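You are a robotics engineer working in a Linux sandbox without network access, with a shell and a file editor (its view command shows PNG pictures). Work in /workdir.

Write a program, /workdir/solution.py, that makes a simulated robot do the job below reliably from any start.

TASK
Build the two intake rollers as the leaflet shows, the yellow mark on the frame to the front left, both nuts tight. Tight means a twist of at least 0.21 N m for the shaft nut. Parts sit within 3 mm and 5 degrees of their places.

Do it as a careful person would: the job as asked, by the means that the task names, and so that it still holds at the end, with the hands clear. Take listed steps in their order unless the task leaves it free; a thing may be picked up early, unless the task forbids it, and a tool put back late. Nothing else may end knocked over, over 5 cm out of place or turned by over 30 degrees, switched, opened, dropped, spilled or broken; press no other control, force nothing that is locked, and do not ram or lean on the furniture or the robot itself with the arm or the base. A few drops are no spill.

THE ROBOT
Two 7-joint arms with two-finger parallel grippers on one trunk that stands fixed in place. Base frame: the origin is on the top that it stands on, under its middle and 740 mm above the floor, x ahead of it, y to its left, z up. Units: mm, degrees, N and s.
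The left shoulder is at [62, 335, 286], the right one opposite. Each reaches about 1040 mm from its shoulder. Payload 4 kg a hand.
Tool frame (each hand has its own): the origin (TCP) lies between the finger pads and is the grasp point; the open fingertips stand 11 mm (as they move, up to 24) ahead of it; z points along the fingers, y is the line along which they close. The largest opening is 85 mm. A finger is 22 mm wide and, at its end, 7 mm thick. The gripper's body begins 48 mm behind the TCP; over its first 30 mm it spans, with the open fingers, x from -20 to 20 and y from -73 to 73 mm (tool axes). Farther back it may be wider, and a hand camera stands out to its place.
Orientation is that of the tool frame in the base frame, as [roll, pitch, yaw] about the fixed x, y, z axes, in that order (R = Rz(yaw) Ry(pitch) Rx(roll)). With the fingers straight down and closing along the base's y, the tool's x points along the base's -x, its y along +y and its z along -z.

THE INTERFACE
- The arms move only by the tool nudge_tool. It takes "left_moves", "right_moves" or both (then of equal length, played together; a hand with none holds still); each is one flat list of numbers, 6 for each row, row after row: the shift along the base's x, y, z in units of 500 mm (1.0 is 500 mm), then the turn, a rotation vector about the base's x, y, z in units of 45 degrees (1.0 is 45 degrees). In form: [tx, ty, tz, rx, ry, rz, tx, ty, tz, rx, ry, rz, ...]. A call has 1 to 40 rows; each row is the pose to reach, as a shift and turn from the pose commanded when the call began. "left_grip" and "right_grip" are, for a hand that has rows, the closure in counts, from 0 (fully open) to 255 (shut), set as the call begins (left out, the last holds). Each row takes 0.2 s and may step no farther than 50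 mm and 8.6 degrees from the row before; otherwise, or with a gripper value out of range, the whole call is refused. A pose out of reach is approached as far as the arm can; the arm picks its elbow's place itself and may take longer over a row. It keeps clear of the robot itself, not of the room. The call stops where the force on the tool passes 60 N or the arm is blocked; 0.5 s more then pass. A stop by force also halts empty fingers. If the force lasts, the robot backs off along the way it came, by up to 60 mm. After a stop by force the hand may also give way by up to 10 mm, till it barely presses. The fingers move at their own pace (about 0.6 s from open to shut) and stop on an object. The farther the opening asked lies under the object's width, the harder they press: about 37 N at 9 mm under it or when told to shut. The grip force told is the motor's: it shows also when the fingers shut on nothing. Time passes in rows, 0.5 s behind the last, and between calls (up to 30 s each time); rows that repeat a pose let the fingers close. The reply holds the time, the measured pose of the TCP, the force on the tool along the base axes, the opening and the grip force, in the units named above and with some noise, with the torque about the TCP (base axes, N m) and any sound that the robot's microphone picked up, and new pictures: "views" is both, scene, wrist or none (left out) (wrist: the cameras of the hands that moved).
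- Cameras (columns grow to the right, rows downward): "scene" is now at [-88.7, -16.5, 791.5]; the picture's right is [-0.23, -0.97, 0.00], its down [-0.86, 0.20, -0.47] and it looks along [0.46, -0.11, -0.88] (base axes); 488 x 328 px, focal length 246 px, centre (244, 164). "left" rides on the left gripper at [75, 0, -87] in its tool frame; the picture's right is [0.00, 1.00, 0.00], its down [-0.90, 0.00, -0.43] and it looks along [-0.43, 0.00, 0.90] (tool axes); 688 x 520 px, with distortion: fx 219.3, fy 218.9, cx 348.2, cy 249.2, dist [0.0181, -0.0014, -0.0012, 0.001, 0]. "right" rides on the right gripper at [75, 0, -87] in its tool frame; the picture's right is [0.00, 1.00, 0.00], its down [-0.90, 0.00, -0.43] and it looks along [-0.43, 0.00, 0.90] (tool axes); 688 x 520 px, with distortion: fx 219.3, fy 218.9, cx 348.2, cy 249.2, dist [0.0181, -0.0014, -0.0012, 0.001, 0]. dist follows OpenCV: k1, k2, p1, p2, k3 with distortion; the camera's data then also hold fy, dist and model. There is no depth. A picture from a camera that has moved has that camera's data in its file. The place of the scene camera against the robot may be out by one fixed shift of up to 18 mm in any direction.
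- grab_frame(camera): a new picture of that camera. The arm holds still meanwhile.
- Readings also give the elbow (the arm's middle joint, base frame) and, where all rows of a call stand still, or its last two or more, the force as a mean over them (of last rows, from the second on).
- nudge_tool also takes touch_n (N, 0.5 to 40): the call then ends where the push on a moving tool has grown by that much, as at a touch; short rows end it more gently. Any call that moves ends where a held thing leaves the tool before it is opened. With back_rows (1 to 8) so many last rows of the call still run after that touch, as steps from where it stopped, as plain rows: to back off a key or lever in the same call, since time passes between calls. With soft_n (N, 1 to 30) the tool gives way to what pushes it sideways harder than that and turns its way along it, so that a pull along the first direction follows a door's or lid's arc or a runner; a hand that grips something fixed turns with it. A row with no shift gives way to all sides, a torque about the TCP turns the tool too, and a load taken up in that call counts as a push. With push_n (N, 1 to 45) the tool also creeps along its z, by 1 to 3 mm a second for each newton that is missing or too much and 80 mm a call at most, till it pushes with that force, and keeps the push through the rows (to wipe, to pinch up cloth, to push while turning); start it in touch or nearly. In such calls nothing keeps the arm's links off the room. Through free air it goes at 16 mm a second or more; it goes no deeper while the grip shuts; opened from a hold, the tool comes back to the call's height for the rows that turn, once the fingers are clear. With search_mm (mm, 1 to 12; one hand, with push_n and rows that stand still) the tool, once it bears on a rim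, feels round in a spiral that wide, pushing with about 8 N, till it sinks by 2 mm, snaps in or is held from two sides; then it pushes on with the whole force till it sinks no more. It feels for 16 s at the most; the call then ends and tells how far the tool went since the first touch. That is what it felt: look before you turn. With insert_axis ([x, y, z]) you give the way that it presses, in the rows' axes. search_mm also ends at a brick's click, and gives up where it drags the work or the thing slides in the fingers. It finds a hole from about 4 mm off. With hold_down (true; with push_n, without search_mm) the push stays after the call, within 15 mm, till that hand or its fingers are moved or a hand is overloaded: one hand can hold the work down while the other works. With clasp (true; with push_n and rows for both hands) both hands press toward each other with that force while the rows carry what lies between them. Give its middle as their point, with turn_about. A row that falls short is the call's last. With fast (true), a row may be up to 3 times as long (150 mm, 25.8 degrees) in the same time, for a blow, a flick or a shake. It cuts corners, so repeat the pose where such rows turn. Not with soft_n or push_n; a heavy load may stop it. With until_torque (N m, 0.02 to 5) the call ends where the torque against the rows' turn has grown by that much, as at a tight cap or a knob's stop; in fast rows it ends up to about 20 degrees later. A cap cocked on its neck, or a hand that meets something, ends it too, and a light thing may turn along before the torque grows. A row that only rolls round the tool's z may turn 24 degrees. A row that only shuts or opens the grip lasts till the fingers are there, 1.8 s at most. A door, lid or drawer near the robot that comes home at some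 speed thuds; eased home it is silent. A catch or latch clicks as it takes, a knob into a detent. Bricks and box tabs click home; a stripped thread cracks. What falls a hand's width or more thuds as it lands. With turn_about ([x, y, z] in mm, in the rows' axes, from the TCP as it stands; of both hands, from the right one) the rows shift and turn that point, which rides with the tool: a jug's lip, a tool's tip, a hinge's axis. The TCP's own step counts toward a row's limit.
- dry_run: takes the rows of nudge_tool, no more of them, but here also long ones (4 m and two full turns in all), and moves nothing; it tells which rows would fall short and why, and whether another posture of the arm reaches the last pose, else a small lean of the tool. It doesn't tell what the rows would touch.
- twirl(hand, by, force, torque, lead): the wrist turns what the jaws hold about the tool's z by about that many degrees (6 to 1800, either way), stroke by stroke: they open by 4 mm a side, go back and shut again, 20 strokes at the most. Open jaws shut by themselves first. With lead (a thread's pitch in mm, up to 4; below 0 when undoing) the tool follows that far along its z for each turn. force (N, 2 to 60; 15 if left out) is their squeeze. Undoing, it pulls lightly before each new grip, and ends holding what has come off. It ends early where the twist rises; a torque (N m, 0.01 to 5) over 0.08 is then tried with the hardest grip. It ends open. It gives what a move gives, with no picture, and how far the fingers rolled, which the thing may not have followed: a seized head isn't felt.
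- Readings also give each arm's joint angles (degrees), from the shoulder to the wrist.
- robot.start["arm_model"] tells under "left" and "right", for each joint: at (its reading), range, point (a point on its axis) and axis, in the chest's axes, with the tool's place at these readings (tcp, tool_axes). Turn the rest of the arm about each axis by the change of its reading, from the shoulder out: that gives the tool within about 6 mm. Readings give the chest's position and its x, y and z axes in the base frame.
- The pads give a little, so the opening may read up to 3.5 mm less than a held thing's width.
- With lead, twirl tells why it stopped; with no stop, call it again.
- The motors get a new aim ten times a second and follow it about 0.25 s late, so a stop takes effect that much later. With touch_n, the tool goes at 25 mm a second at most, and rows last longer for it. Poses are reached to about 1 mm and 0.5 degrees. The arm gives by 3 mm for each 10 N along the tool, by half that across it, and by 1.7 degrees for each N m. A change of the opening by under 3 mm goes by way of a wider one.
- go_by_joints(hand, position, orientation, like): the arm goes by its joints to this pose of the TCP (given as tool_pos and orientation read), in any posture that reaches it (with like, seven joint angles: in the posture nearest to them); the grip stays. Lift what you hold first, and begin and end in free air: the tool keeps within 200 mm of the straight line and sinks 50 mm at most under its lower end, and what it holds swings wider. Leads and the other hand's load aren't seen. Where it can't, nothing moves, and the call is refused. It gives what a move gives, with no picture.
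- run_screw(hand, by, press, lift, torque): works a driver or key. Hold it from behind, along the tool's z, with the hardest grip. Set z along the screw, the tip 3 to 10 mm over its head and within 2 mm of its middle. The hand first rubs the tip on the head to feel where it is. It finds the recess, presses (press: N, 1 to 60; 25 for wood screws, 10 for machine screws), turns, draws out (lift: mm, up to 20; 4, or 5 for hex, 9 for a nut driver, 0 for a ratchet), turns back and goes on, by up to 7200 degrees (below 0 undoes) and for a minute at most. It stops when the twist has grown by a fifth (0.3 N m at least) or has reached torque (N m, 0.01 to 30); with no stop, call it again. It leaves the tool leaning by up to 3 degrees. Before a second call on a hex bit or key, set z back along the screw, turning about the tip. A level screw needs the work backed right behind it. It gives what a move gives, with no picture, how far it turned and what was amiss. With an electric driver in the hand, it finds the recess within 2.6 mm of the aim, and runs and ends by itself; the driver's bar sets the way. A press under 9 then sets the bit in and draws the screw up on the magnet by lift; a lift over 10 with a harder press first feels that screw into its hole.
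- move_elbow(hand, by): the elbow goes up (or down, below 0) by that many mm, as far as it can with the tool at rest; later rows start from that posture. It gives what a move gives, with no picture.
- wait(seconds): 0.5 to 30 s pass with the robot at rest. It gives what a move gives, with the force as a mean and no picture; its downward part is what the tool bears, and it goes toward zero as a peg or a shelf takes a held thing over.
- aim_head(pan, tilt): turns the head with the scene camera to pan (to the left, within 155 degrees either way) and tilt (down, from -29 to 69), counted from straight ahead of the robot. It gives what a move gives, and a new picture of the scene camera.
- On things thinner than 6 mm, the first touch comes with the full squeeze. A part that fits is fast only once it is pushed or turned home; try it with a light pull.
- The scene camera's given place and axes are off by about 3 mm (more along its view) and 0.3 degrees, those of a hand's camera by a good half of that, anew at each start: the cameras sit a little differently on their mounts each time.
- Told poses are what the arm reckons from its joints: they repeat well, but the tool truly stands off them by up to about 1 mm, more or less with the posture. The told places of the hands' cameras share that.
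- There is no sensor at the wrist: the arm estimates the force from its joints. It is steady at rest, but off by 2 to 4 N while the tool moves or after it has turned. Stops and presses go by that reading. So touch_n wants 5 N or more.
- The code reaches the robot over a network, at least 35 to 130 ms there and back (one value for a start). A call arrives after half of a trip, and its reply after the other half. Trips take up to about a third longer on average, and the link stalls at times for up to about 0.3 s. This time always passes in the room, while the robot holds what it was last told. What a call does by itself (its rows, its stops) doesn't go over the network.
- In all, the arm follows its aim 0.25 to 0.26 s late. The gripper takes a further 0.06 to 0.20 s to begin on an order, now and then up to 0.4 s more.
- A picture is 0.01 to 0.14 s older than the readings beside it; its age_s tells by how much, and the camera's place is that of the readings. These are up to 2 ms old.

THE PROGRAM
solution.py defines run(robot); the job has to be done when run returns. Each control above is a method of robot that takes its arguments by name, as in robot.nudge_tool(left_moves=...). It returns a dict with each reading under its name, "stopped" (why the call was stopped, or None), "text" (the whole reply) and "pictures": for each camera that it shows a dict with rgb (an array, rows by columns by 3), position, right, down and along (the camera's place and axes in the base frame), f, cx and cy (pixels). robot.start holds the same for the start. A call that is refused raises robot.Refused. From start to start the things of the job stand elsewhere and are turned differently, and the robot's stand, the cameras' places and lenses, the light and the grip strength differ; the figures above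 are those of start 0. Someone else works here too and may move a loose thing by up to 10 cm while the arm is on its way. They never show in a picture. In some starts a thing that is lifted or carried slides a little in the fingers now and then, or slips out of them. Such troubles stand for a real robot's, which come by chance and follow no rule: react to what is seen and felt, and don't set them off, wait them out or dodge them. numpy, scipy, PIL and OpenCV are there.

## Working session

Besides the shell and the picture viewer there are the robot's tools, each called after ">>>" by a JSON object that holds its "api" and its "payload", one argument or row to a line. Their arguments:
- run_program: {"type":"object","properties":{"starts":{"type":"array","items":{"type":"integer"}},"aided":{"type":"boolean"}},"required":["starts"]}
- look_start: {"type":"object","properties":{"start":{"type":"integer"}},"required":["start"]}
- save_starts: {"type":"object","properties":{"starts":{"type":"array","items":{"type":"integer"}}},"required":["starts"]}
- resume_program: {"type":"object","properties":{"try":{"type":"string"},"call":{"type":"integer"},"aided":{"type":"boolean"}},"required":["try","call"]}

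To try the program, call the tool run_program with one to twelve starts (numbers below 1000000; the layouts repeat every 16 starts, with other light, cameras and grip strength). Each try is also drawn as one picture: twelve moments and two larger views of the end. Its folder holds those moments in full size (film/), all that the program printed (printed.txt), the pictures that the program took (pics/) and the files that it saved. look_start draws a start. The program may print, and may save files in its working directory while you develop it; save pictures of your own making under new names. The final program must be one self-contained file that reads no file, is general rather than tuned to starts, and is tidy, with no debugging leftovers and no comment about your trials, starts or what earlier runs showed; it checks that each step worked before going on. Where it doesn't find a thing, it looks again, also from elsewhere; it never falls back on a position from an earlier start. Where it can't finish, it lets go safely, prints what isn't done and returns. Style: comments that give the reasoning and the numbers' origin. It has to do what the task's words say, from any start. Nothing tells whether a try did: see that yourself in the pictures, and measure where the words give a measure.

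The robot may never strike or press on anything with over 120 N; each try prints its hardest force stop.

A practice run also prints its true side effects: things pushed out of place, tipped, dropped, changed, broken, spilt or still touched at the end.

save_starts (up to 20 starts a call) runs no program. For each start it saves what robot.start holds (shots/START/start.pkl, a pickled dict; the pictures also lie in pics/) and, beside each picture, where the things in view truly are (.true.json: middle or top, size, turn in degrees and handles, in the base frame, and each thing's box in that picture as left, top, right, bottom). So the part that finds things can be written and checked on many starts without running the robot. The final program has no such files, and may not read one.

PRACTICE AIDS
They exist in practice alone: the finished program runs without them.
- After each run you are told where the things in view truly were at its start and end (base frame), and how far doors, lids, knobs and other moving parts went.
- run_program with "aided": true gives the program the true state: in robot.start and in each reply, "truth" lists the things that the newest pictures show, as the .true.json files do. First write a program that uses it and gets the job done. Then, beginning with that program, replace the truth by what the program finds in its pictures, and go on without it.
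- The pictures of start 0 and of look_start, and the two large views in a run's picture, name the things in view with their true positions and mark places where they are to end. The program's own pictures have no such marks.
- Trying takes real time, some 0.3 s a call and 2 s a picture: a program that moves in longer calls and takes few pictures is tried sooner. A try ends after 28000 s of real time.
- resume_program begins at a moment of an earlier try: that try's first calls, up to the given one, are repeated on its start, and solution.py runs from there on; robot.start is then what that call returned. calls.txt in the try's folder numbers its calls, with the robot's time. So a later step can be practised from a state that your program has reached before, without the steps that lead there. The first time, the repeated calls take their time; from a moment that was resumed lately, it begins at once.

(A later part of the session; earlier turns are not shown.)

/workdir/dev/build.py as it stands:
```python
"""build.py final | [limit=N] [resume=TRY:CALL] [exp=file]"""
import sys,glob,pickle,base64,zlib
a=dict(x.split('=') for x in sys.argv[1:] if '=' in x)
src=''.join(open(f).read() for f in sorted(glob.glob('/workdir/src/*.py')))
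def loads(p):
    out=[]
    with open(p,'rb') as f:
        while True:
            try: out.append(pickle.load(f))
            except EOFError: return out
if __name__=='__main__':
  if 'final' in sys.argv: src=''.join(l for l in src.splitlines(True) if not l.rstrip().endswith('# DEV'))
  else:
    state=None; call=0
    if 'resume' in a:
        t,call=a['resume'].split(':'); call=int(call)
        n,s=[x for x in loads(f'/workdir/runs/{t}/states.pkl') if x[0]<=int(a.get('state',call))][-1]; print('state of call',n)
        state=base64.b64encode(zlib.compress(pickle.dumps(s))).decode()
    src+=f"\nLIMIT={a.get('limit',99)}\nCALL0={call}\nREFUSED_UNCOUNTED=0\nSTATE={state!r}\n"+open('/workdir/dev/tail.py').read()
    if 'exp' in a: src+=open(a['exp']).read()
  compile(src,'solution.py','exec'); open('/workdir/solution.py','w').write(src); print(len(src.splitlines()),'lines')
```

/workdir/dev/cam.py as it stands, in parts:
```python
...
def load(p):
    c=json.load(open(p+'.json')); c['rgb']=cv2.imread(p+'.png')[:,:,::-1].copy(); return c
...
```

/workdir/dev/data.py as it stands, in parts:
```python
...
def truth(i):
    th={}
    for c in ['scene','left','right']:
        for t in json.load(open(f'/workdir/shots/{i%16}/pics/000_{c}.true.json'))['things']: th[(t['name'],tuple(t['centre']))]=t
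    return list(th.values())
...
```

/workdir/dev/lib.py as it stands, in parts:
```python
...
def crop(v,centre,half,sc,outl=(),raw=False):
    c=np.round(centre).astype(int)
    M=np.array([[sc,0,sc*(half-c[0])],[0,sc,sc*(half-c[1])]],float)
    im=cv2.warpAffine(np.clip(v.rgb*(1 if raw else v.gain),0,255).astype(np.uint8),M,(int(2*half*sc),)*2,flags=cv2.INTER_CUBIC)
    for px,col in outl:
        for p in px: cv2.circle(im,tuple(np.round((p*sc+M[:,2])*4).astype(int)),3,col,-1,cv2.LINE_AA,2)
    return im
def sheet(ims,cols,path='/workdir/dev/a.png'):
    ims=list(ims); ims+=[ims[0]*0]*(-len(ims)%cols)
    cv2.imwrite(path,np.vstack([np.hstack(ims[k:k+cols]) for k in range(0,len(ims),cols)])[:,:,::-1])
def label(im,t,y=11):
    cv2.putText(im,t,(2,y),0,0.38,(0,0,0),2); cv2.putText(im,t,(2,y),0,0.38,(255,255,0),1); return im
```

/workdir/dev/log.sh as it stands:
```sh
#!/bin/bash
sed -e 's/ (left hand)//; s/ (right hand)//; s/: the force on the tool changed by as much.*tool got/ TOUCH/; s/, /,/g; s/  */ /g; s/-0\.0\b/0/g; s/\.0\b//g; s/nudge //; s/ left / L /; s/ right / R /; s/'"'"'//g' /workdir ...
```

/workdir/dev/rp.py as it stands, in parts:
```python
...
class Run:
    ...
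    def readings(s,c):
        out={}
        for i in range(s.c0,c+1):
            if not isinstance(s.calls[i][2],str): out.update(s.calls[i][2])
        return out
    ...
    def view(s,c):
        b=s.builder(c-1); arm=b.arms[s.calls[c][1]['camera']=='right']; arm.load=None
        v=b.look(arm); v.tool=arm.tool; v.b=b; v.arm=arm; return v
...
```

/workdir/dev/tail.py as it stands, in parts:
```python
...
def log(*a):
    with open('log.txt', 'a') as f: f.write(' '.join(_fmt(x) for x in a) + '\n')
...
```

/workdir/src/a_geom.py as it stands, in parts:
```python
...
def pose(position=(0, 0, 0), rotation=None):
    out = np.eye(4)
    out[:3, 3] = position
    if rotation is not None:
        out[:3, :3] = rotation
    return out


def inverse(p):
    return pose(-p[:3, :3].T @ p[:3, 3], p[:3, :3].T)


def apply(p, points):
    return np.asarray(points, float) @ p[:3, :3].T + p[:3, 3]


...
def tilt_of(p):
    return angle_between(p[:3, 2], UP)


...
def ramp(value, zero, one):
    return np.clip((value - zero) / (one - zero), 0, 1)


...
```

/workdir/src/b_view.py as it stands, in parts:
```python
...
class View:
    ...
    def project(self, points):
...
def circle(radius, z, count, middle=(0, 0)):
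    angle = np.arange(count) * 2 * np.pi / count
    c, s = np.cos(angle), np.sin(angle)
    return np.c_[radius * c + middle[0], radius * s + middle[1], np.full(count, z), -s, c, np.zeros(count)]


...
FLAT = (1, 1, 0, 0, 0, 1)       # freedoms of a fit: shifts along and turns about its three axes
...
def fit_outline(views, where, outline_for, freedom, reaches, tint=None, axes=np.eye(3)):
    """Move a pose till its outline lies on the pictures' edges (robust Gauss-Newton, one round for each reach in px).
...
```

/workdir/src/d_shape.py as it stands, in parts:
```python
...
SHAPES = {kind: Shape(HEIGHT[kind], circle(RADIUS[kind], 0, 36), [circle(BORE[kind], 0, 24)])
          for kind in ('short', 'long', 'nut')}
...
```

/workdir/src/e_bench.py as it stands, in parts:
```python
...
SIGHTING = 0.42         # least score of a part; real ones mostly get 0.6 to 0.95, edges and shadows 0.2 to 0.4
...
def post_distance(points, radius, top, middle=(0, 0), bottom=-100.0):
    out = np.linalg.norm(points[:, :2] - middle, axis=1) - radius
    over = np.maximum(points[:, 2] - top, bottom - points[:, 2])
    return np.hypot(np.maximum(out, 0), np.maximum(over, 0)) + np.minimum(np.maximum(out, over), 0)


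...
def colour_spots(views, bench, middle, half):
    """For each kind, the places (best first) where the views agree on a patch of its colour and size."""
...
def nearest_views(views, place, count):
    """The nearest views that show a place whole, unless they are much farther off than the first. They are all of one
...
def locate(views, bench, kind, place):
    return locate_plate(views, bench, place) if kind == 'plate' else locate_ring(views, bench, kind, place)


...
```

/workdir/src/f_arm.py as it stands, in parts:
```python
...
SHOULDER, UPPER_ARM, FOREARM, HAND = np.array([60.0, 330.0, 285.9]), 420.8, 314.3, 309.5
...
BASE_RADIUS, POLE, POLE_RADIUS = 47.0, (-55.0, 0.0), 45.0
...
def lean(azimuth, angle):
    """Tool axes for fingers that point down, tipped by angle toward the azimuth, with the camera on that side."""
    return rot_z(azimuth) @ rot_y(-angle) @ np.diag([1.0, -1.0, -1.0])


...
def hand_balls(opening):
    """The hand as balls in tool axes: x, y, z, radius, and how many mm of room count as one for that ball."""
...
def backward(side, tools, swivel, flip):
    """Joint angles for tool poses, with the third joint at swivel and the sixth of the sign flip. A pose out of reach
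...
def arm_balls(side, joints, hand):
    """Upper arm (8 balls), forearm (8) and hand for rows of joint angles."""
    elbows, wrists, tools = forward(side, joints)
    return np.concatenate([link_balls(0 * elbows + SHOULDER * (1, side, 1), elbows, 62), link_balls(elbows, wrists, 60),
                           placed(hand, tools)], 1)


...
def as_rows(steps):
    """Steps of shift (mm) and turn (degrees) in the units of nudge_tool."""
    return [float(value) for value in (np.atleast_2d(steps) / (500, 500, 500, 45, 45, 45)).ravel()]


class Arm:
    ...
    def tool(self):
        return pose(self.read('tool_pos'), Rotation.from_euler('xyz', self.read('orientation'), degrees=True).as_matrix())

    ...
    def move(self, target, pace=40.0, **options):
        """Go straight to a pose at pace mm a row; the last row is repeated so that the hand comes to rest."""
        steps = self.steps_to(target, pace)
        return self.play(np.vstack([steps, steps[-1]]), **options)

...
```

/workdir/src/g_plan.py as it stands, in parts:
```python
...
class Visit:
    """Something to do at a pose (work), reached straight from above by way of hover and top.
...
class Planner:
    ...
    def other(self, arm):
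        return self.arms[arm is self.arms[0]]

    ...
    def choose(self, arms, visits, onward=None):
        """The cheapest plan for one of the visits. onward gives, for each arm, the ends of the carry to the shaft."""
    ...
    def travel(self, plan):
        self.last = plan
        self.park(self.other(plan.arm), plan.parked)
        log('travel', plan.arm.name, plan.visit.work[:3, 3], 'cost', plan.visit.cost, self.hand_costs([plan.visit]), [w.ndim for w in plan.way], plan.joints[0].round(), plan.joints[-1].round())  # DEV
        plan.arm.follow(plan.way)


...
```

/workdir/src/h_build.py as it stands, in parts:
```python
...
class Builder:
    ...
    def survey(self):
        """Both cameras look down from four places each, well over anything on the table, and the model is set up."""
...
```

```bash
cd /workdir/dev && cat data.py cam.py t5.py; ls ../shots; ls ../shots/0/pics; head -c 900 ../shots/0/pics/*scene*.true.json
```

```text
import sys,glob,json,os; sys.path.insert(0,'/workdir/dev')
from cam import *
def truth(i):
    th={}
    for c in ['scene','left','right']:
        for t in json.load(open(f'/workdir/shots/{i%16}/pics/000_{c}.true.json'))['things']: th[(t['name'],tuple(t['centre']))]=t
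    return list(th.values())
def board(i):
    t=[t for t in truth(i) if t['name']=='side plate'][0]; a=np.radians(t['yaw']-180)
    u=np.array([np.cos(a),np.sin(a),0]); v=np.array([-u[1],u[0],0]); c=np.array(t['centre'])+20*u+355*v; c[2]=0
    return c,u,v
def survey(i):
    d=glob.glob(f'/workdir/runs/01[01]_start{i}')[0]
    return [dict(load(f[:-4]),name=os.path.basename(f)[:-4]) for f in sorted(glob.glob(d+'/pics/*.png'))]
import json, numpy as np, cv2
def load(p):
    c=json.load(open(p+'.json')); c['rgb']=cv2.imread(p+'.png')[:,:,::-1].copy(); return c
def K(c): return np.array([[c['f'],0,c['cx']],[0,c.get('fy',c['f']),c['cy']],[0,0,1.]]), np.array(c.get('dist',[0]*5),float)
def RR(c): return np.array([c['right'],c['down'],c['along']],float)
def rays(c,uv):
    k,d=K(c); n=cv2.undistortPointsIter(np.array(uv,float).reshape(-1,1,2),k,d,None,None,(3,30,1e-9)).reshape(-1,2)
    return np.c_[n,np.ones(len(n))]@RR(c)
def onz(c,uv,z):
    r=rays(c,uv); p=np.array(c['position']); return p+r*((z-p[2])/r[:,2:3])
def proj(c,P):
    P=np.asarray(P,float); q=(P-np.array(c['position']))@RR(c).T
    x=q[...,0]/q[...,2]; y=q[...,1]/q[...,2]; k,d=K(c); r2=x*x+y*y
    f=1+d[0]*r2+d[1]*r2*r2+d[4]*r2**3
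    xd=x*f+2*d[2]*x*y+d[3]*(r2+2*x*x); yd=y*f+d[2]*(r2+2*y*y)+2*d[3]*x*y
    return np.stack([k[0,0]*xd+k[0,2],k[1,1]*yd+k[1,2]],-1)
def tri(cs,uvs):
    A=np.zeros((3,3)); b=np.zeros(3)
    for c,uv in zip(cs,uvs):
        r=rays(c,[uv])[0]; r/=np.linalg.norm(r); M=np.eye(3)-np.outer(r,r); A+=M; b+=M@np.array(c['position'])
    return np.linalg.solve(A,b)
def plane(c,o,ex,ey,w,h,res):
    u=(np.arange(int(w/res))+.5)*res-w/2; v=(np.arange(int(h/res))+.5)*res-h/2
    P=np.array(o,float)+u[None,:,None]*np.array(ex,float)+v[:,None,None]*np.array(ey,float)
    m=proj(c,P).astype(np.float32)
    return cv2.remap(c['rgb'],m[...,0],m[...,1],cv2.INTER_CUBIC)
from lib import *
W=pickle.load(open('W.pkl','rb'))
KN={'short spacer':'short','long spacer':'long','green intake wheel':'green','side plate':'plate','orange intake wheel':'orange','shaft nut':'nut'}
def cviews(i):
    out=[]
    for h in ('left','right'):
        ps=[p for p in data.survey(i) if h in p['name'] and p['name'][:3]!='001']
        s=pickle.load(open(f'/workdir/shots/{i}/start.pkl','rb'))
        T=pose(s[h+'_tool_pos'],Rotation.from_euler('xyz',s[h+'_orientation'],degrees=True).as_matrix())
        off=mount_offset(ps[1:]+[s['pictures'][h]],T)
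        for p in ps: v=View(p,off,85,h); v.name=p['name']; out.append(v)
    return out
if __name__=='__main__':
  ims=[]; B={}
  for i in eval(sys.argv[1]):
    vs=cviews(i); b=find_board(vs)
    for v in vs: balance(v,b,np.ones(3))
    bench=Bench(b,find_frame(vs,b),W[i][2])
    for v in vs:
        bench.cover(v)
        for y in (-330,330): v.cover(post_points(52,0,400,(60,y)))
    t=time.time(); ps=find_parts(vs,bench); t=time.time()-t; used=set(); B[i]=(b,bench.frame,bench.leaflet,[(p.kind,p.pose) for p in ps])
    print(i,'%.1fs'%t,'min score %.2f'%min(p.score for p in ps),end=' '); E=[]
    def show(p,place,txt):
        for v in nearest_views(vs,place,2):
            ims.append(label(crop(v,v.project(place),20,4,[(v.project(apply(p.pose,SHAPES[p.kind].outline(v,p.pose)[::2,:3])),(255,0,0))] if p else []),txt))
    for tr in data.truth(i):
        k=KN[tr['name']]; c=np.array(tr['centre']); p=min([p for p in ps if p.kind==k],key=lambda p:np.linalg.norm(p.place-c),default=None)
        e=np.linalg.norm(p.place-c) if p else 99
        if e>15: print('\n   MISS',k,c,tr['tilt'],end=''); show(None,c,f'{i} miss {k}'); continue
        used.add(id(p)); E.append(e)
        if e>5 or abs(abs(wrap(tilt_of(p.pose),180))-abs(wrap(tr['tilt'],180)))>8: print('\n   OFF',k,c,p.place-c,tr['tilt'],round(tilt_of(p.pose)),np.round(p.dbg,2),end=''); show(p,c,f'{i} {k} {tr["tilt"]}')
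    print(' med err %.1f'%np.median(E))
    for p in ps:
        if id(p) not in used and p.kind!='nut': print('   FALSE',p.kind,p.place,np.round(p.dbg,2)); show(p,p.place,f'{i} false {p.kind}')
  if ims: sheet(ims[:64],8)
  if len(B)==16: pickle.dump(B,open('B.pkl','wb'))
0
1
10
11
12
13
14
15
2
3
4
5
6
7
8
9
000_left.json
000_left.png
000_left.true.json
000_right.json
000_right.png
000_right.true.json
000_scene.json
000_scene.png
000_scene.true.json
{"time_s": 0.0, "things": [{"name": "long spacer", "centre": [500.0, -262.0, 11.0], "size": [22.0, 22.0, 25.0], "yaw": 45.0, "tilt": 90, "foot_top_z": [-4.0, 26.0], "box": [268, 114, 276, 123]}, {"name": "green intake wheel", "centre": [553.0, -115.0, 21.0], "size": [51.0, 50.0, 19.0], "yaw": -72.0, "tilt": 0, "foot_top_z": [12.0, 31.0], "box": [227, 107, 240, 120]}, {"name": "short spacer", "centre": [162.0, -113.0, 6.0], "size": [22.0, 22.0, 13.0], "yaw": -4.0, "tilt": 0, "foot_top_z": [0.0, 13.0], "box": [254, 201, 261, 209]}, {"name": "orange intake wheel", "centre": [801.0, 183.0, 19.0], "size": [51.0, 50.0, 19.0], "yaw": -130.0, "tilt": 24, "foot_top_z": [-1.0, 39.0], "box": [151, 79, 162, 88]}, {"name": "short spacer", "centre": [437.0, 145.0, 12.0], "size": [22.0, 22.0, 13.0], "yaw": 51.0, "tilt": 45, "foot_top_z": [-1.0, 25.0], "box": [169, 148, 175, 154]}, {"name": "green intak
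```

```bash
cd /workdir/dev && cat > t9.py <<'E'
from lib import *
B=pickle.load(open('B.pkl','rb'))
for i in range(16):
    b=B[i][0]; out=[]
    for t in data.truth(i):
        if 'spacer' in t['name']:
            l=apply(inverse(b),t['centre']); out.append('%s(%d,%d)%s'%(t['name'][0],l[0],l[1],'' if t['tilt'] in(0,180) else '/%d'%t['tilt']))
    print(i,len(out),' '.join(out))
E
python3 t9.py
```

```text
0 8 l(174,-121)/90 s(-170,-254) s(-157,122)/45 s(-108,-300) s(-8,159) s(84,-382) s(-99,469) l(-10,425)
1 8 l(53,9) s(127,125) s(180,289) s(117,-62) s(128,63) s(-40,-261) s(-167,168) l(-185,211)/90
2 8 l(-46,-413) s(47,-411)/90 s(19,229) s(164,139) s(34,137) s(160,-198)/41 s(-64,123) l(-191,348)
3 8 l(165,-151) s(36,-261) s(-163,353) s(55,60) s(66,-7) s(124,23) s(-197,435) l(117,127)
4 8 l(-56,-447) s(2,159) s(140,76) s(-83,-420)/90 s(179,150) s(0,-305) s(-111,281) l(-90,232)
5 8 l(30,-144) s(163,-286) s(-219,297) s(-89,-246) s(-96,435) s(61,-86) s(143,282) l(-57,355)
6 8 l(30,-234) s(-125,94) s(-140,316) s(27,-290) s(66,25) s(84,-295) s(-1,158) l(110,40)
7 8 l(130,-47) s(80,68) s(20,419) s(132,-129) s(-187,301) s(97,-447) s(41,195) l(62,300)
8 8 l(137,-120) s(-122,95) s(163,82) s(107,-12) s(123,262) s(126,-65) s(52,372) l(-133,376)
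9 8 l(69,-183) s(169,-231)/90 s(137,234) s(-146,-337) s(-3,302) s(90,-335) s(-142,86) l(5,219)
10 8 l(125,-305) s(-287,-230) s(-164,293) s(117,52) s(124,136) s(79,-48) s(75,360) l(119,327)
11 8 l(74,-313) s(132,-217) s(109,139) s(-87,-420) s(164,166) s(98,-89) s(170,107)/90 l(-80,415)
12 8 l(141,-209) s(48,-422)/90 s(65,38) s(-7,-220) s(132,35) s(169,-110)/90 s(140,199) l(-142,88)
13 7 l(16,-211) s(83,39) s(7,444) s(-83,440) s(128,-86) s(-159,343)/41 l(75,200)
14 8 l(173,-225) s(143,-285) s(-119,423)/90 s(83,-116) s(-112,89) s(82,-18) s(49,420) l(54,114)
15 8 l(-29,-446) s(96,-304) s(-75,409)/42 s(113,-59) s(43,272) s(-26,-298) s(-5,223) l(-185,262)
```

>>> {"api": "save_starts", "payload": {
  "starts": [20,21,22,23,24,25,26,27]
}}

```text
shots/20: start.pkl, pics/000_scene.true.json, pics/000_right.true.json, pics/000_left.true.json
shots/21: start.pkl, pics/000_scene.true.json, pics/000_right.true.json, pics/000_left.true.json
shots/22: start.pkl, pics/000_scene.true.json, pics/000_right.true.json, pics/000_left.true.json
shots/23: start.pkl, pics/000_scene.true.json, pics/000_right.true.json, pics/000_left.true.json
shots/24: start.pkl, pics/000_scene.true.json, pics/000_right.true.json, pics/000_left.true.json
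shots/25: start.pkl, pics/000_scene.true.json, pics/000_right.true.json, pics/000_left.true.json
shots/26: start.pkl, pics/000_scene.true.json, pics/000_right.true.json, pics/000_left.true.json
shots/27: start.pkl, pics/000_scene.true.json, pics/000_right.true.json, pics/000_left.true.json
```

```bash
cd /workdir/dev && python3 - <<'E'
import json,numpy as np
def truth(i):
    th={}
    for c in ['scene','left','right']:
        for t in json.load(open(f'/workdir/shots/{i}/pics/000_{c}.true.json'))['things']: th[(t['name'],tuple(t['centre']))]=t
    return list(th.values())
for i in (20,21,24,27):
    for j in (i,i-16): print(j,sorted((t['name'][0],*map(int,t['centre']),t['tilt']) for t in truth(j) if 'spacer' in t['name']))
E
```

```text
20 [('l', 141, -294, 13, 0), ('l', 599, 210, 24, 0), ('s', 141, -255, 11, 90), ('s', 281, -233, 18, 0), ('s', 613, 93, 18, 0), ('s', 619, 260, 18, 0), ('s', 651, -64, 18, 0), ('s', 731, -39, 6, 180)]
4 [('l', 141, -294, 13, 0), ('l', 599, 210, 24, 0), ('s', 141, -255, 11, 90), ('s', 281, -233, 18, 0), ('s', 613, 93, 18, 0), ('s', 619, 260, 18, 0), ('s', 651, -64, 18, 0), ('s', 731, -39, 6, 180)]
21 [('l', 418, -139, 24, 0), ('l', 709, 276, 24, 0), ('s', 261, -127, 18, 0), ('s', 412, -334, 6, 0), ('s', 481, -120, 18, 0), ('s', 554, 350, 6, 0), ('s', 738, 360, 6, 0), ('s', 800, 83, 18, 0)]
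5 [('l', 418, -139, 24, 0), ('l', 709, 276, 24, 0), ('s', 261, -127, 18, 0), ('s', 412, -334, 6, 0), ('s', 481, -120, 18, 0), ('s', 554, 350, 6, 0), ('s', 738, 360, 6, 0), ('s', 800, 83, 18, 0)]
24 [('l', 379, 268, 24, 0), ('l', 650, -229, 24, 0), ('s', 390, -13, 18, 0), ('s', 565, 264, 18, 0), ('s', 620, -121, 18, 0), ('s', 636, 154, 18, 0), ('s', 639, -174, 18, 0), ('s', 676, -26, 6, 0)]
8 [('l', 379, 268, 24, 0), ('l', 650, -229, 24, 0), ('s', 390, -13, 18, 0), ('s', 565, 264, 18, 0), ('s', 620, -121, 18, 0), ('s', 636, 154, 18, 0), ('s', 639, -174, 18, 0), ('s', 676, -26, 6, 0)]
27 [('l', 330, -292, 24, 0), ('l', 735, 333, 13, 0), ('s', 140, -253, 6, 0), ('s', 438, -265, 18, 0), ('s', 505, -150, 18, 0), ('s', 675, 4, 18, 0), ('s', 733, -16, 6, 0)]
11 [('l', 330, -292, 24, 0), ('l', 735, 333, 13, 0), ('s', 140, -253, 6, 0), ('s', 438, -265, 18, 0), ('s', 505, -150, 18, 0), ('s', 675, 4, 18, 0), ('s', 695, -62, 11, 90), ('s', 733, -16, 6, 0)]
```

```bash
cd /workdir/dev && cat > ds.py <<'E'
"""dataset of view groups from recorded runs"""
from rp import *
KN={'short spacer':'short','long spacer':'long','green intake wheel':'green','side plate':'plate','orange intake wheel':'orange','shaft nut':'nut'}
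def groups(name):
    R=Run(name); out=[]
    if not R.states: return out
    cs=[c for c in R.files if c>R.states[0][0] and R.readings(c)[R.calls[c][1]['camera']+'_grip_force']<5]
    i=0
    while i<len(cs):
        if i+1<len(cs) and cs[i+1]==cs[i]+2: out.append((cs[i],cs[i+1])); i+=2
        else: out.append((cs[i],)); i+=1
    return R,out
def truths(name):
    i=int(name.split('start')[1])
    return [(KN[t['name']],np.array(t['centre']),t['tilt']) for t in data.truth(i)]
NAMES=[f'013_start{i}' for i in range(4)]+[f'017_start{i}' for i in (20,21,23,24,25,26,27)]
E
cat > t10.py <<'E'
from ds import *
ims=[]
for name in NAMES:
    R,gs=groups(name); T=truths(name)
    for kind,c,tilt in T:
        if kind!='long': continue
        n=0
        for g in gs:
            if len(g)<2: continue
            rd=R.readings(g[1]); h=R.calls[g[1]][1]['camera']
            if np.linalg.norm(np.array(rd[h+'_tool_pos'])[:2]-c[:2])<25:
                for k in g:
                    v=R.view(k); ims.append(label(crop(v,v.project(c),32,2.5),f'{name[-2:]} {k} {tilt}'))
                break
sheet(ims,8)
E
python3 t10.py
```

```text
(no output)
```

View /workdir/dev/a.png

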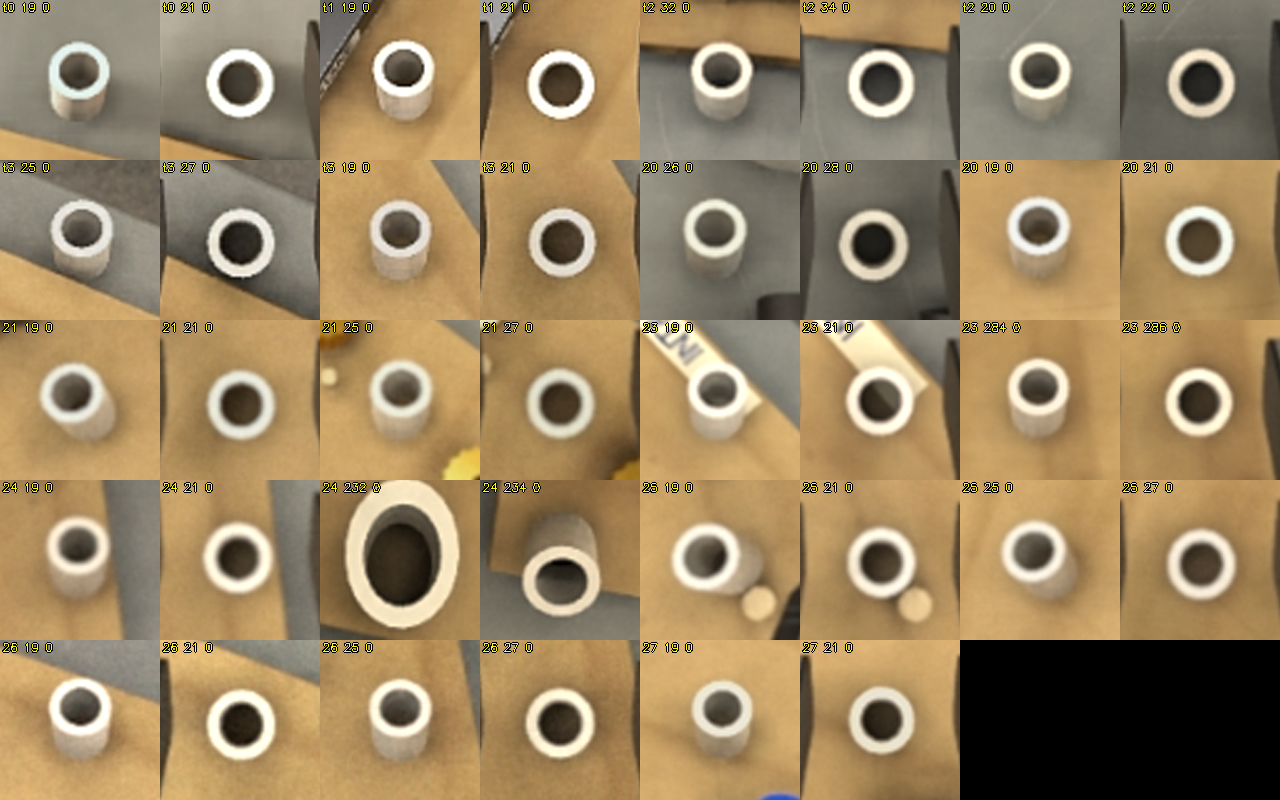

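```bash
cd /workdir/dev && cat > t11.py <<'E'
from ds import *
from multiprocessing import Pool
def job(name):
    R,gs=groups(name); T=truths(name); rows=[]
    for g in gs:
        vs=[R.view(k) for k in g]; bench=vs[0].b.bench
        mid=apply(inverse(bench.board),vs[-1].tool[:3,3])[:2]
        sp=colour_spots(vs,bench,mid,(150,150) if len(g)==2 else (200,200))
        others=[c for k,c,t in T if k not in('short','long')]
        for kind in ('short','long'):
            for colour,place in sp[kind][:6]:
                likely=ramp(colour,0,0.5 if kind=='short' else 0.3)
                if likely<=SIGHTING: continue
                if min(np.linalg.norm((c-place)[:2]) for c in others)<25: continue
                p=locate(vs,bench,kind,place)
                nv=nearest_views(vs,place,2)
                _,share=fit_outline(nv,p.pose,SHAPES[kind].outline,FLAT,(1.5,))
                tr=min([(np.linalg.norm(c-p.place),t) for k,c,t in T if k==kind])
                rows.append(dict(name=name,g=g,kind=kind,colour=colour,place=place,pose=p.pose,score=p.score,share=share,err=tr[0],tilt=tr[1],far=np.linalg.norm(nv[0].position-place),n=len(nv),im=crop(nv[0],nv[0].project(p.place),24,2)))
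    return rows
if __name__=='__main__':
    cv2.setNumThreads(1)
    with Pool(2) as P: rows=sum(P.map(job,NAMES,1),[])
    pickle.dump(rows,open('rows.pkl','wb')); print(len(rows))
E
time OMP_NUM_THREADS=1 OPENBLAS_NUM_THREADS=1 python3 t11.py
cat > t12.py <<'E'
from lib import *
rows=pickle.load(open('rows.pkl','rb'))
im=np.full((500,1000,3),255,np.uint8)
for k,kind in enumerate(('short','long')):
    for x in range(11): cv2.line(im,(k*500+x*48+10,0),(k*500+x*48+10,500),(220,220,220)); cv2.line(im,(0,490-x*48),(1000,490-x*48),(220,220,220))
    for r in rows:
        if r['kind']==kind: cv2.circle(im,(int(k*500+10+480*r['score']),int(490-480*r['share'])),3,(0,160,0) if r['err']<9 else (255,0,0),1 if r['far']>250 else -1)
sheet([im],1,'b.png')
F=sorted([r for r in rows if r['err']>=9],key=lambda r:-r['score'])[:65]
Tr=sorted([r for r in rows if r['err']<9],key=lambda r:r['score'])[:52]
sheet([label(label(r['im'].copy(),'%s %s %d'%(r['kind'][0],r['name'][-2:],r['g'][0])),'%.2f %.2f %d'%(r['score'],r['share'],tilt_of(r['pose'])),92) for r in F+Tr],13)
E
python3 t12.py
```

```text
1254
real	1m37.496s
user	3m2.555s
sys	0m0.450s
```

View /workdir/dev/a.png

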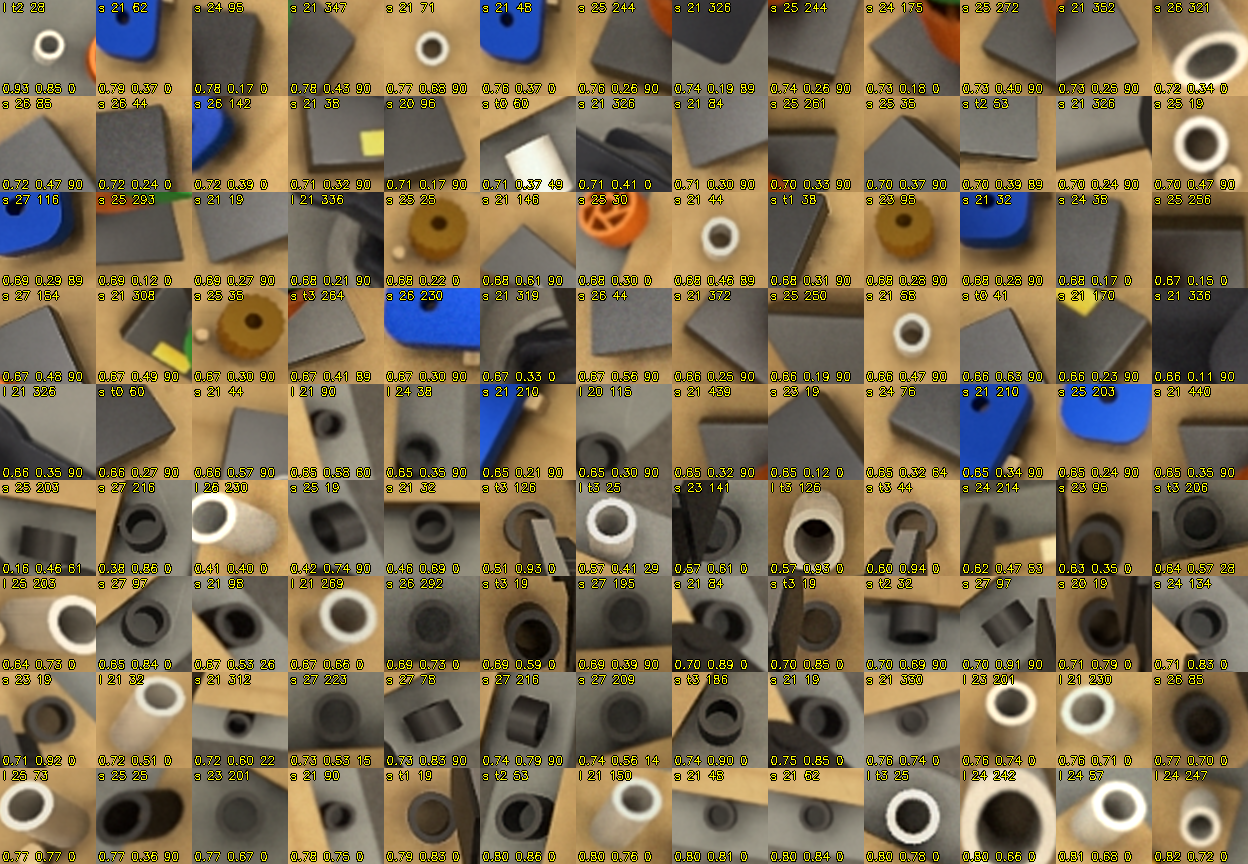

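View /workdir/dev/b.png

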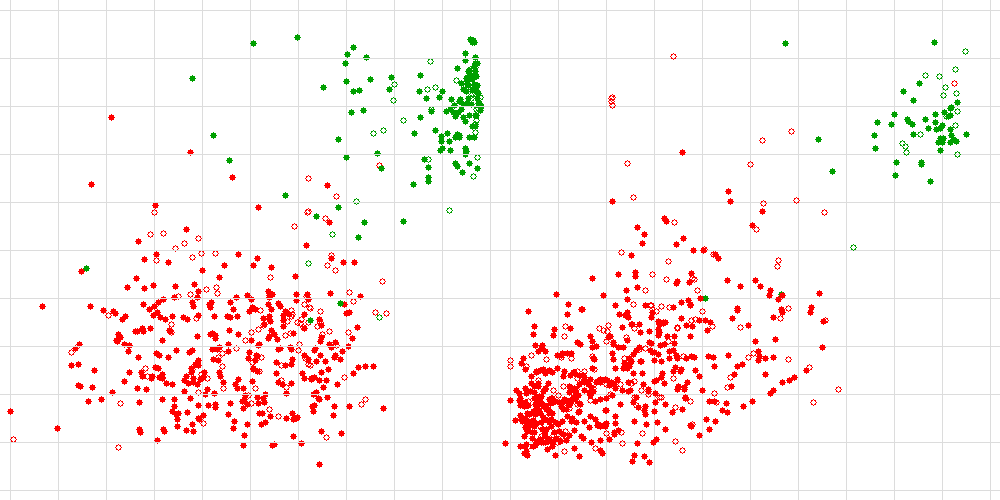

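```bash
cd /workdir && python3 dev/rp.py 4 3 290,240,400,350 017_start27:225,230,233,239 017_start21:395,400,403,415; for k in short long green orange; do echo $k; cat runs/017_*/log.txt | grep "^held $k" | awk '{print $NF}' | sort -n | awk '{a[NR]=$1} END{for(i=1;i<=12;i++) printf "%s ",a[i]; print "... med",a[int(NR/2)],NR}'; done
```

```text
short
0.42 0.46 0.48 0.53 0.54 0.57 0.57 0.60 0.70 0.70 0.71 0.72 ... med 0.83 82
long
0.74 0.79 0.80 0.83 0.85 0.85 0.86 0.88 0.89 0.89 0.91 0.92 ... med 0.89 18
green
0.68 0.69 0.71 0.72 0.73 0.73 0.73 0.75 0.76 0.76 0.76 0.76 ... med 0.77 37
orange
0.68 0.68 0.69 0.69 0.71 0.71 0.71 0.72 0.72 0.73 0.73 0.73 ... med 0.79 41
```

View /workdir/dev/a.png

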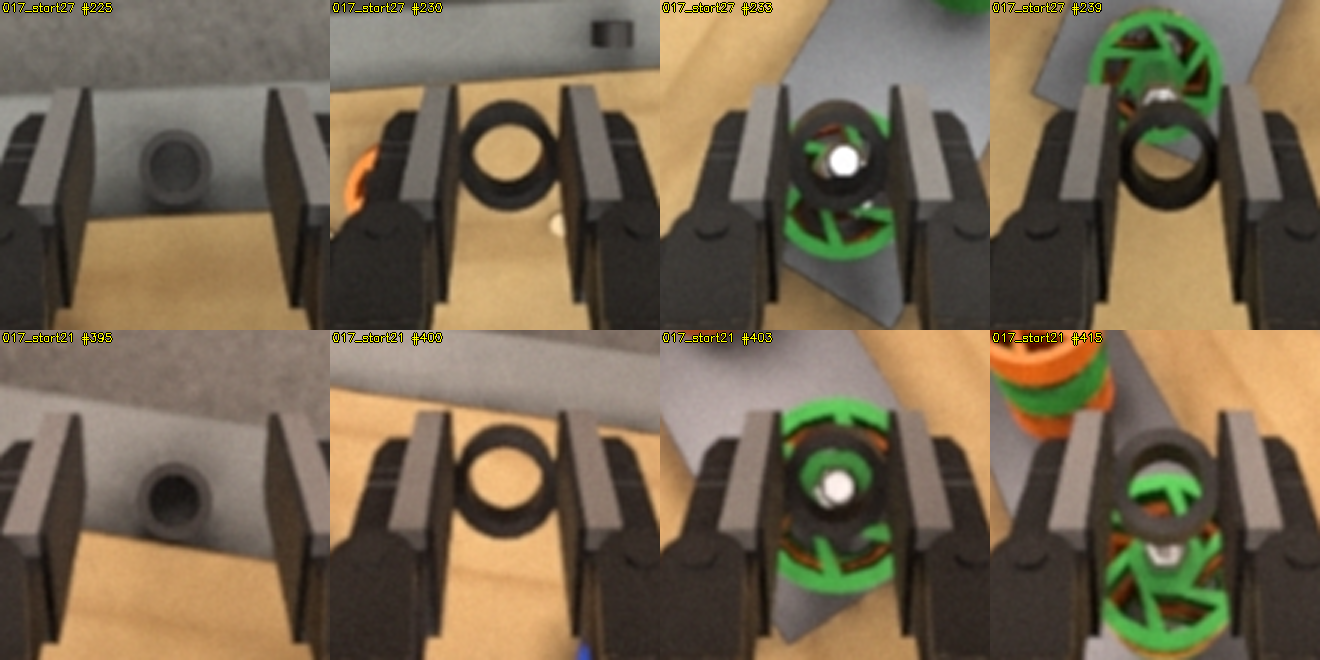

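```bash
cd /workdir && dev/log.sh 017_start20 | sed -n '98,122p;420,450p' | cut -c1-250
```

```text
#67 pic left
board [-1.6 0.9] 0.77
found ((green [330 -329.5 21.5] 0.00 44.50 (0.78 0.86)))
travel L [326.5 -326.9 38.5] cost 0.00 [0] () [60 44 -35 75 66 55 -81] [60 61 -35 83 93 49 -107]
#68 t134 L 2 [0.1 1.2 -20.3 -0.1 0 -0.4] {left_grip: 62} -> [325.8 -327.2 78.2] F [-3.4 0.2 -4.3] op 64.50
#69 t137 L 9 [0.7 0.3 -39.7 0 0.1 0.2] {touch_n: 8} -> [326.6 -326.4 39] F [0.5 -1 1.1] op 64.50
#70 t138 L 2 [0 0 0 0 0 0] {left_grip: 132} -> [326.6 -326.7 39.5] F [0.2 -1.2 2.5] op 50.00
#71 t141 L 9 [-0.1 -0.2 188.5 0 -0.5 -0.2] -> [326.6 -326.7 227.5] F [1.8 -2.9 -0.8] op 40.80 heard: thud stopped in row 9: the held thing left the tool; the commanded pose is now the measured one
== TROUBLE green the part L the fingers
#72 pic left
board [-0.3 0.3] 0.75
found ((green [333.8 -328.7 21.5] 0.00 43.54 (0.81 0.87)) (long [417.3 -341.2 10.6] 90.00 28.42 (0.29 0.44)))
#73 t147 go_by L -> [745.4 337.7 365.5] F [2.2 -1.4 -0.4] op 40.80 [1.3 0.3 2.2 -0.7 -1.2 -0.7 0.9]
#74 t150 go_by L -> [261.3 921.4 504.3] F [3.7 2.9 0.1] op 40.80 [-0.6 -0.1 -0.4 -0.2 -0.3 -0.2 0.6]
travel R [337.4 -331.3 38.5] cost 0.00 [0] (1) [-38 31 -35 99 -3 87 147] [-37 54 -35 107 11 61 142]
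#75 t157 go_by R -> [337.8 -331.3 228.4] F [3.5 0.4 -1.3] op 85.30 [-0.3 1.2 -0.6 -1 0.8 0.1 -0.2]
#76 t159 R 5 [64.3 -47 -129.9 -0.1 0.2 -0.2] {right_grip: 62} -> [401.9 -378.4 97.5] F [1.9 1.5 -2.1] op 64.50
#77 pic right
#78 t160 R 3 [-64.5 47.1 1 0.1 -0.2 0.2] -> [337.2 -331.4 98.9] F [1.6 1.4 -1.6] op 64.50
#79 pic right
board [0.4 -1.3] 0.85
found ((green [333.6 -330.5 21.5] 0.00 44.49 (0.76 0.81)))
travel R [337.2 -333.1 38.5] cost 0.00 [0] () [-38 31 -35 99 -3 87 147] [-38 54 -35 107 11 61 142]
#80 t162 R 2 [0 -1.7 -20.4 -0.1 0 0.2] {right_grip: 62} -> [336.5 -332.2 78.5] F [1.2 0.5 -0.5] op 64.00
#81 t164 R 9 [0.7 -0.9 -40 -0.2 -0.1 -0.3] {touch_n: 8} -> [337.5 -333.6 38.6] F [1.5 0 -1.8] op 64.00
#267 t477 R 5 [-0.2 1 -18.5 0.1 0 -0.3] {touch_n: 8} -> [519.4 39 183.4] F [-0.6 0.1 -0.4] op 50.50
#268 t479 R 7 [-0.4 -0.3 -17.2 0.1 0 -0.3] {touch_n: 6} -> [519.2 38.7 166.4] F [2.2 -0.1 -0.3] op 50.50
entry [0.2 -0.1 -20.3] 140.19 [2.2 -0.1 -0.3]
entry [0.2 -0.1 -20.3] 140.19 [2.2 -0.1 -0.3]
#269 t481 R 9 [0 0 -36.8 0 0 0] {touch_n: 10} -> [519.2 38.7 131.4] F [-2.1 0.3 4.2] op 50.50
seat [0.2 0 -55.3] -0.01 0.20 [-2.1 0.3 4.2]
#270 t483 R 2 [0 0 0 0 0 0] {right_grip: 71} -> [518.7 38.6 129.3] F [-0.6 1 0.3] op 61.30
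#271 t484 R 3 [0 0 30 0 0 0] -> [518.7 38.4 159.3] F [-0.4 2.6 -0.5] op 61.30
#272 t485 R 3 [0 0 68.7 0 0 0] -> [518.7 38.5 228.2] F [-1 0 0.9] op 61.30
== checkpoint 272 (6 6) clock 484.90 real 769
#273 t489 go_by R -> [633.8 -483.4 320.9] F [-1.2 0.4 2] op 61.30 [1.6 -0.1 2.9 0.2 -1.7 0.8 1.5]
#274 t492 go_by R -> [297.8 -859.7 411.8] F [-1.6 -0.4 2] op 61.30 [0.7 -0.2 1.2 0.2 -0.6 0.5 0.6]
travel L [146.8 -251.7 29] cost 58.00 [0] (1 1) [72 33 0 80 -23 58 -110] [72 50 0 91 -36 33 -91]
#275 t495 go_by L -> [622.8 256.1 287.3] F [1.2 2.1 0.7] op 32.40 [0.3 0 0.7 0.1 -0.5 -0.1 0.5]
#276 t498 go_by L -> [146.6 -251.6 228.3] F [3.3 -1.4 1.5] op 32.40 [-0.7 0.1 -1 -0.4 0.8 0.3 -0.4]
#277 t500 L 6 [-1.8 -80 -139.3 -0.2 0.1 0.2] {left_grip: 148} -> [145.6 -315 117.2] F [1.4 -2.6 2.7] op 35.10 left hand out of reach,approached as far as the arm can: row 5 (row 5: the arm would meet the robots body; short by 33 mm and 0 degrees)
== TROUBLE short the arm fell short of a pose
#278 t501 L 2 [0 0 0 0 0 0] {left_grip: 119} -> [145.6 -315 117.4] F [2 -3.1 1.3] op 45.10
#279 t503 L 9 [0 0 110.6 0 0 0] -> [145.6 -314.5 160.7] F [1.3 -0.2 1] op 45.10 left hand out of reach,approached as far as the arm can: row 4 (row 4: the arm would meet the other arm; short by 12 mm and 0 degrees)
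Traceback (most recent call last):
 File "solution.py",line 1786,in add
 arm = next((arm for arm in self.arms if arm.load),None) or self.fetch(kind,shaft)
 ~~~~~~~~~~^^^^^^^^^^^^^
 File "solution.py",line 1616,in fetch
 arm = self.pick(kind,onward)
 File "solution.py",line 1553,in pick
 seen = self.inspect(plan)
 File "solution.py",line 1506,in inspect
 arm.move(next((aside for aside in asides if self.planner.is_near(arm,[aside,visit.hover],visit.opening)),arm.tool),
 ~~~~~~~~^^^^^^^^^^^^^^^^^^^^^^^^^^^^^^^^^^^^^^^^^^^^^^^^^^^^^^^^^^^^^^^^^^^^^^^^^^^^^^^^^^^^^^^^^^^^^^^^^^^^^^^^^^^^^^^
```

```bash
cd /workdir
cat > dev/exp2.py <<'E'

def experiment(robot):
    b = Builder(robot); b.survey(); b.bench.parts = []
    out = []
    for arm in b.arms:
        for az, angle in [(0,0),(90,0),(180,0),(270,0),(90,38),(135,38),(180,38),(225,38),(270,38),(0,38)]:
            try:
                x0 = 420 if (az, angle) == (0, 38) else 330
                plan = b.planner.choose([arm], [Visit(pose((x0, -330, 120), lean(az, angle)), 35, 35)])
                b.planner.travel(plan); arm.move(plan.visit.top, opening=35)
            except Trouble as e:
                log('skip', az, angle, e); continue
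            for z in (30, 120, 228):
                steps = [np.r_[np.array([x, -330, z]) - arm.tool[:3, 3], 0, 0, 0] for x in np.linspace(x0, x0 - 234, 40)]
                r = robot.dry_run(**{arm.name + '_moves': as_rows(steps)})
                out.append((arm.name, az, angle, x0, z, arm.joints, b.planner.other(arm).joints, r['text']))
                pickle.dump(out, open('dry.pkl', 'wb'))
E
python3 dev/build.py exp=dev/exp2.py
```

```text
1890 lines
```

>>> {"api": "run_program", "payload": {
  "starts": [4]
}}

```text
start 4: the program ran to its end; ended at 122 s after 78 calls; force stops 0; side effects: none; picture: runs/019_start4/film.png
truly, at the start (base frame, mm): long spacer middle [141.0, -294.0, 13.0], turned 124.0 degrees; green intake wheel middle [329.0, -330.0, 21.0], turned -136.0 degrees; short spacer middle [613.0, 93.0, 18.0], turned -139.0 degrees; orange intake wheel middle [759.0, 329.0, 10.0], turned 124.0 degrees; short spacer middle [651.0, -64.0, 18.0], turned -140.0 degrees; green intake wheel middle [804.0, 53.0, 16.0], turned -55.0 degrees; short spacer middle [141.0, -255.0, 11.0], turned 138.0 degrees; short spacer middle [731.0, -39.0, 6.0], turned -144.0 degrees; orange intake wheel middle [431.0, -296.0, 21.0], turned -13.0 degrees; short spacer middle [281.0, -233.0, 18.0], turned 108.0 degrees; green intake wheel middle [161.0, -112.0, 16.0], turned -84.0 degrees; short spacer middle [619.0, 260.0, 18.0], turned 132.0 degrees; orange intake wheel middle [586.0, -134.0, 21.0], turned 102.0 degrees; long spacer middle [599.0, 210.0, 24.0], turned 53.0 degrees; side plate middle [233.0, -255.0, 26.0], turned 135.0 degrees; shaft nut middle [682.0, 293.0, 19.0], turned 45.0 degrees
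truly, at the end (base frame, mm): long spacer middle [141.0, -294.0, 13.0], turned 124.0 degrees; green intake wheel middle [329.0, -330.0, 21.0], turned -136.0 degrees; short spacer middle [613.0, 93.0, 18.0], turned -139.0 degrees; orange intake wheel middle [759.0, 329.0, 10.0], turned 124.0 degrees; short spacer middle [651.0, -64.0, 18.0], turned -140.0 degrees; green intake wheel middle [804.0, 53.0, 16.0], turned -55.0 degrees; short spacer middle [141.0, -255.0, 11.0], turned 138.0 degrees; short spacer middle [731.0, -39.0, 6.0], turned -144.0 degrees; orange intake wheel middle [431.0, -296.0, 21.0], turned -13.0 degrees; short spacer middle [281.0, -233.0, 18.0], turned 108.0 degrees; green intake wheel middle [161.0, -112.0, 16.0], turned -84.0 degrees; short spacer middle [619.0, 260.0, 18.0], turned 132.0 degrees; orange intake wheel middle [586.0, -134.0, 21.0], turned 102.0 degrees; long spacer middle [599.0, 210.0, 24.0], turned 53.0 degrees; side plate middle [233.0, -255.0, 26.0], turned 135.0 degrees; shaft nut middle [682.0, 293.0, 19.0], turned 45.0 degrees
```

```bash
cd /workdir/dev && cat > t13.py <<'E'
from lib import *
import re
D=pickle.load(open('/workdir/runs/019_start4/dry.pkl','rb'))
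print(D[0][-1][:700])
np.set_printoptions(precision=0)
for name,az,angle,x0,z,q,qo,text in D:
    m=re.findall(r'row (\d+): ([^;]*); short by (\d+) mm',text)
    if not m: print(name,az,angle,z,text[:60]); continue
    row,why,short=m[0]; x=x0-6*(int(row)-1)+int(short)
    side=1 if name=='left' else -1
    T=pose((x,-330,z),lean(az,angle)); j=backward(side,T[None],q[2],np.sign(q[5]))
    balls=arm_balls(side,j,hand_balls(35))[0][8:]
    d=post_distance(balls[:,:3],BASE_RADIUS,SHOULDER[2],(60,-330))-balls[:,3]; i=d.argmin()
    print(name[0],az,angle,z,'x-60 =',x-60,why.replace('the arm would meet','')[:30],'| room %.0f'%d[i],apply(inverse(T),balls[i,:3]))
E
python3 t13.py
```

```text
left hand would fall short: row 33, 34, 35, 36, 37, 38, 39, 40 (row 33: the arm would meet the robot's body; short by 5.0 mm and 0.0 degrees; no clear posture reaches the last pose from here)
left 225 38 30 left hand would fall short: row 33, 34, 35, 36, 37, 38, 39, 
left 225 38 120 left hand would fall short: row 32, 33, 34, 35, 36, 37, 38, 
left 225 38 228 left hand would fall short: row 32, 33, 34, 35, 36, 37, 38, 
left 270 38 30 left hand would fall short: row 28, 29, 30, 31, 32, 33, 34, 
left 270 38 120 left hand would fall short: row 28, 29, 30, 31, 32, 33, 34, 
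left 270 38 228 left hand would fall short: row 26, 27, 28, 29, 30, 31, 32, 
left 0 38 30 left hand would fall short: row 11, 12, 13, 14, 15, 16, 17, 
left 0 38 120 left hand would fall short: row 15, 16, 17, 18, 19, 20, 21, 
left 0 38 228 left hand would fall short: row 11, 12, 13, 14, 15, 16, 17, 
right 0 0 30 right hand would fall short: row 9, 10, 11, 12, 13, 14, 15, 
right 0 0 120 right hand would fall short: row 15, 16, 17, 18, 19, 20, 21,
right 0 0 228 right hand would fall short: row 29, 30, 31, 32, 33, 34, 35,
right 90 0 30 right hand would fall short: row 9, 10, 11, 12, 13, 14, 15, 
right 90 0 120 right hand would fall short: row 15, 16, 17, 18, 19, 20, 21,
right 90 0 228 right hand would fall short: row 27, 28, 29, 30, 31, 32, 33,
right 270 0 30 right hand would fall short: row 9, 10, 11, 12, 13, 14, 15, 
right 270 0 120 right hand would fall short: row 15, 16, 17, 18, 19, 20, 21,
right 270 0 228 right hand would fall short: row 27, 28, 29, 30, 31, 32, 33,
right 90 38 30 right hand would fall short: row 24, 25, 26, 27, 28, 29, 30,
right 90 38 120 right hand would fall short: row 28, 29, 30, 31, 32, 33, 34,
right 90 38 228 right hand would fall short: row 28, 29, 30, 31, 32, 33, 34,
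right 135 38 30 right hand would fall short: row 33, 34, 35, 36, 37, 38, 39,
right 135 38 120 right hand would fall short: row 31, 32, 33, 34, 35, 36, 37,
right 135 38 228 right hand would fall short: row 32, 33, 34, 35, 36, 37, 38,
right 180 38 30 right hand would fall short: row 34, 35, 36, 37, 38, 39, 40 
right 180 38 120 right hand would fall short: row 34, 35, 36, 37, 38, 39, 40 
right 180 38 228 right hand would fall short: row 29, 30, 31, 32, 33, 34, 35,
right 225 38 30 right hand would fall short: row 33, 34, 35, 36, 37, 38, 39,
right 225 38 120 right hand would fall short: row 32, 33, 34, 35, 36, 37, 38,
right 225 38 228 right hand would fall short: row 33, 34, 35, 36, 37, 38, 39,
right 270 38 30 right hand would fall short: row 22, 23, 24, 25, 26, 27, 28,
right 270 38 120 right hand would fall short: row 27, 28, 29, 30, 31, 32, 33,
right 270 38 228 right hand would fall short: row 29, 30, 31, 32, 33, 34, 35,
```

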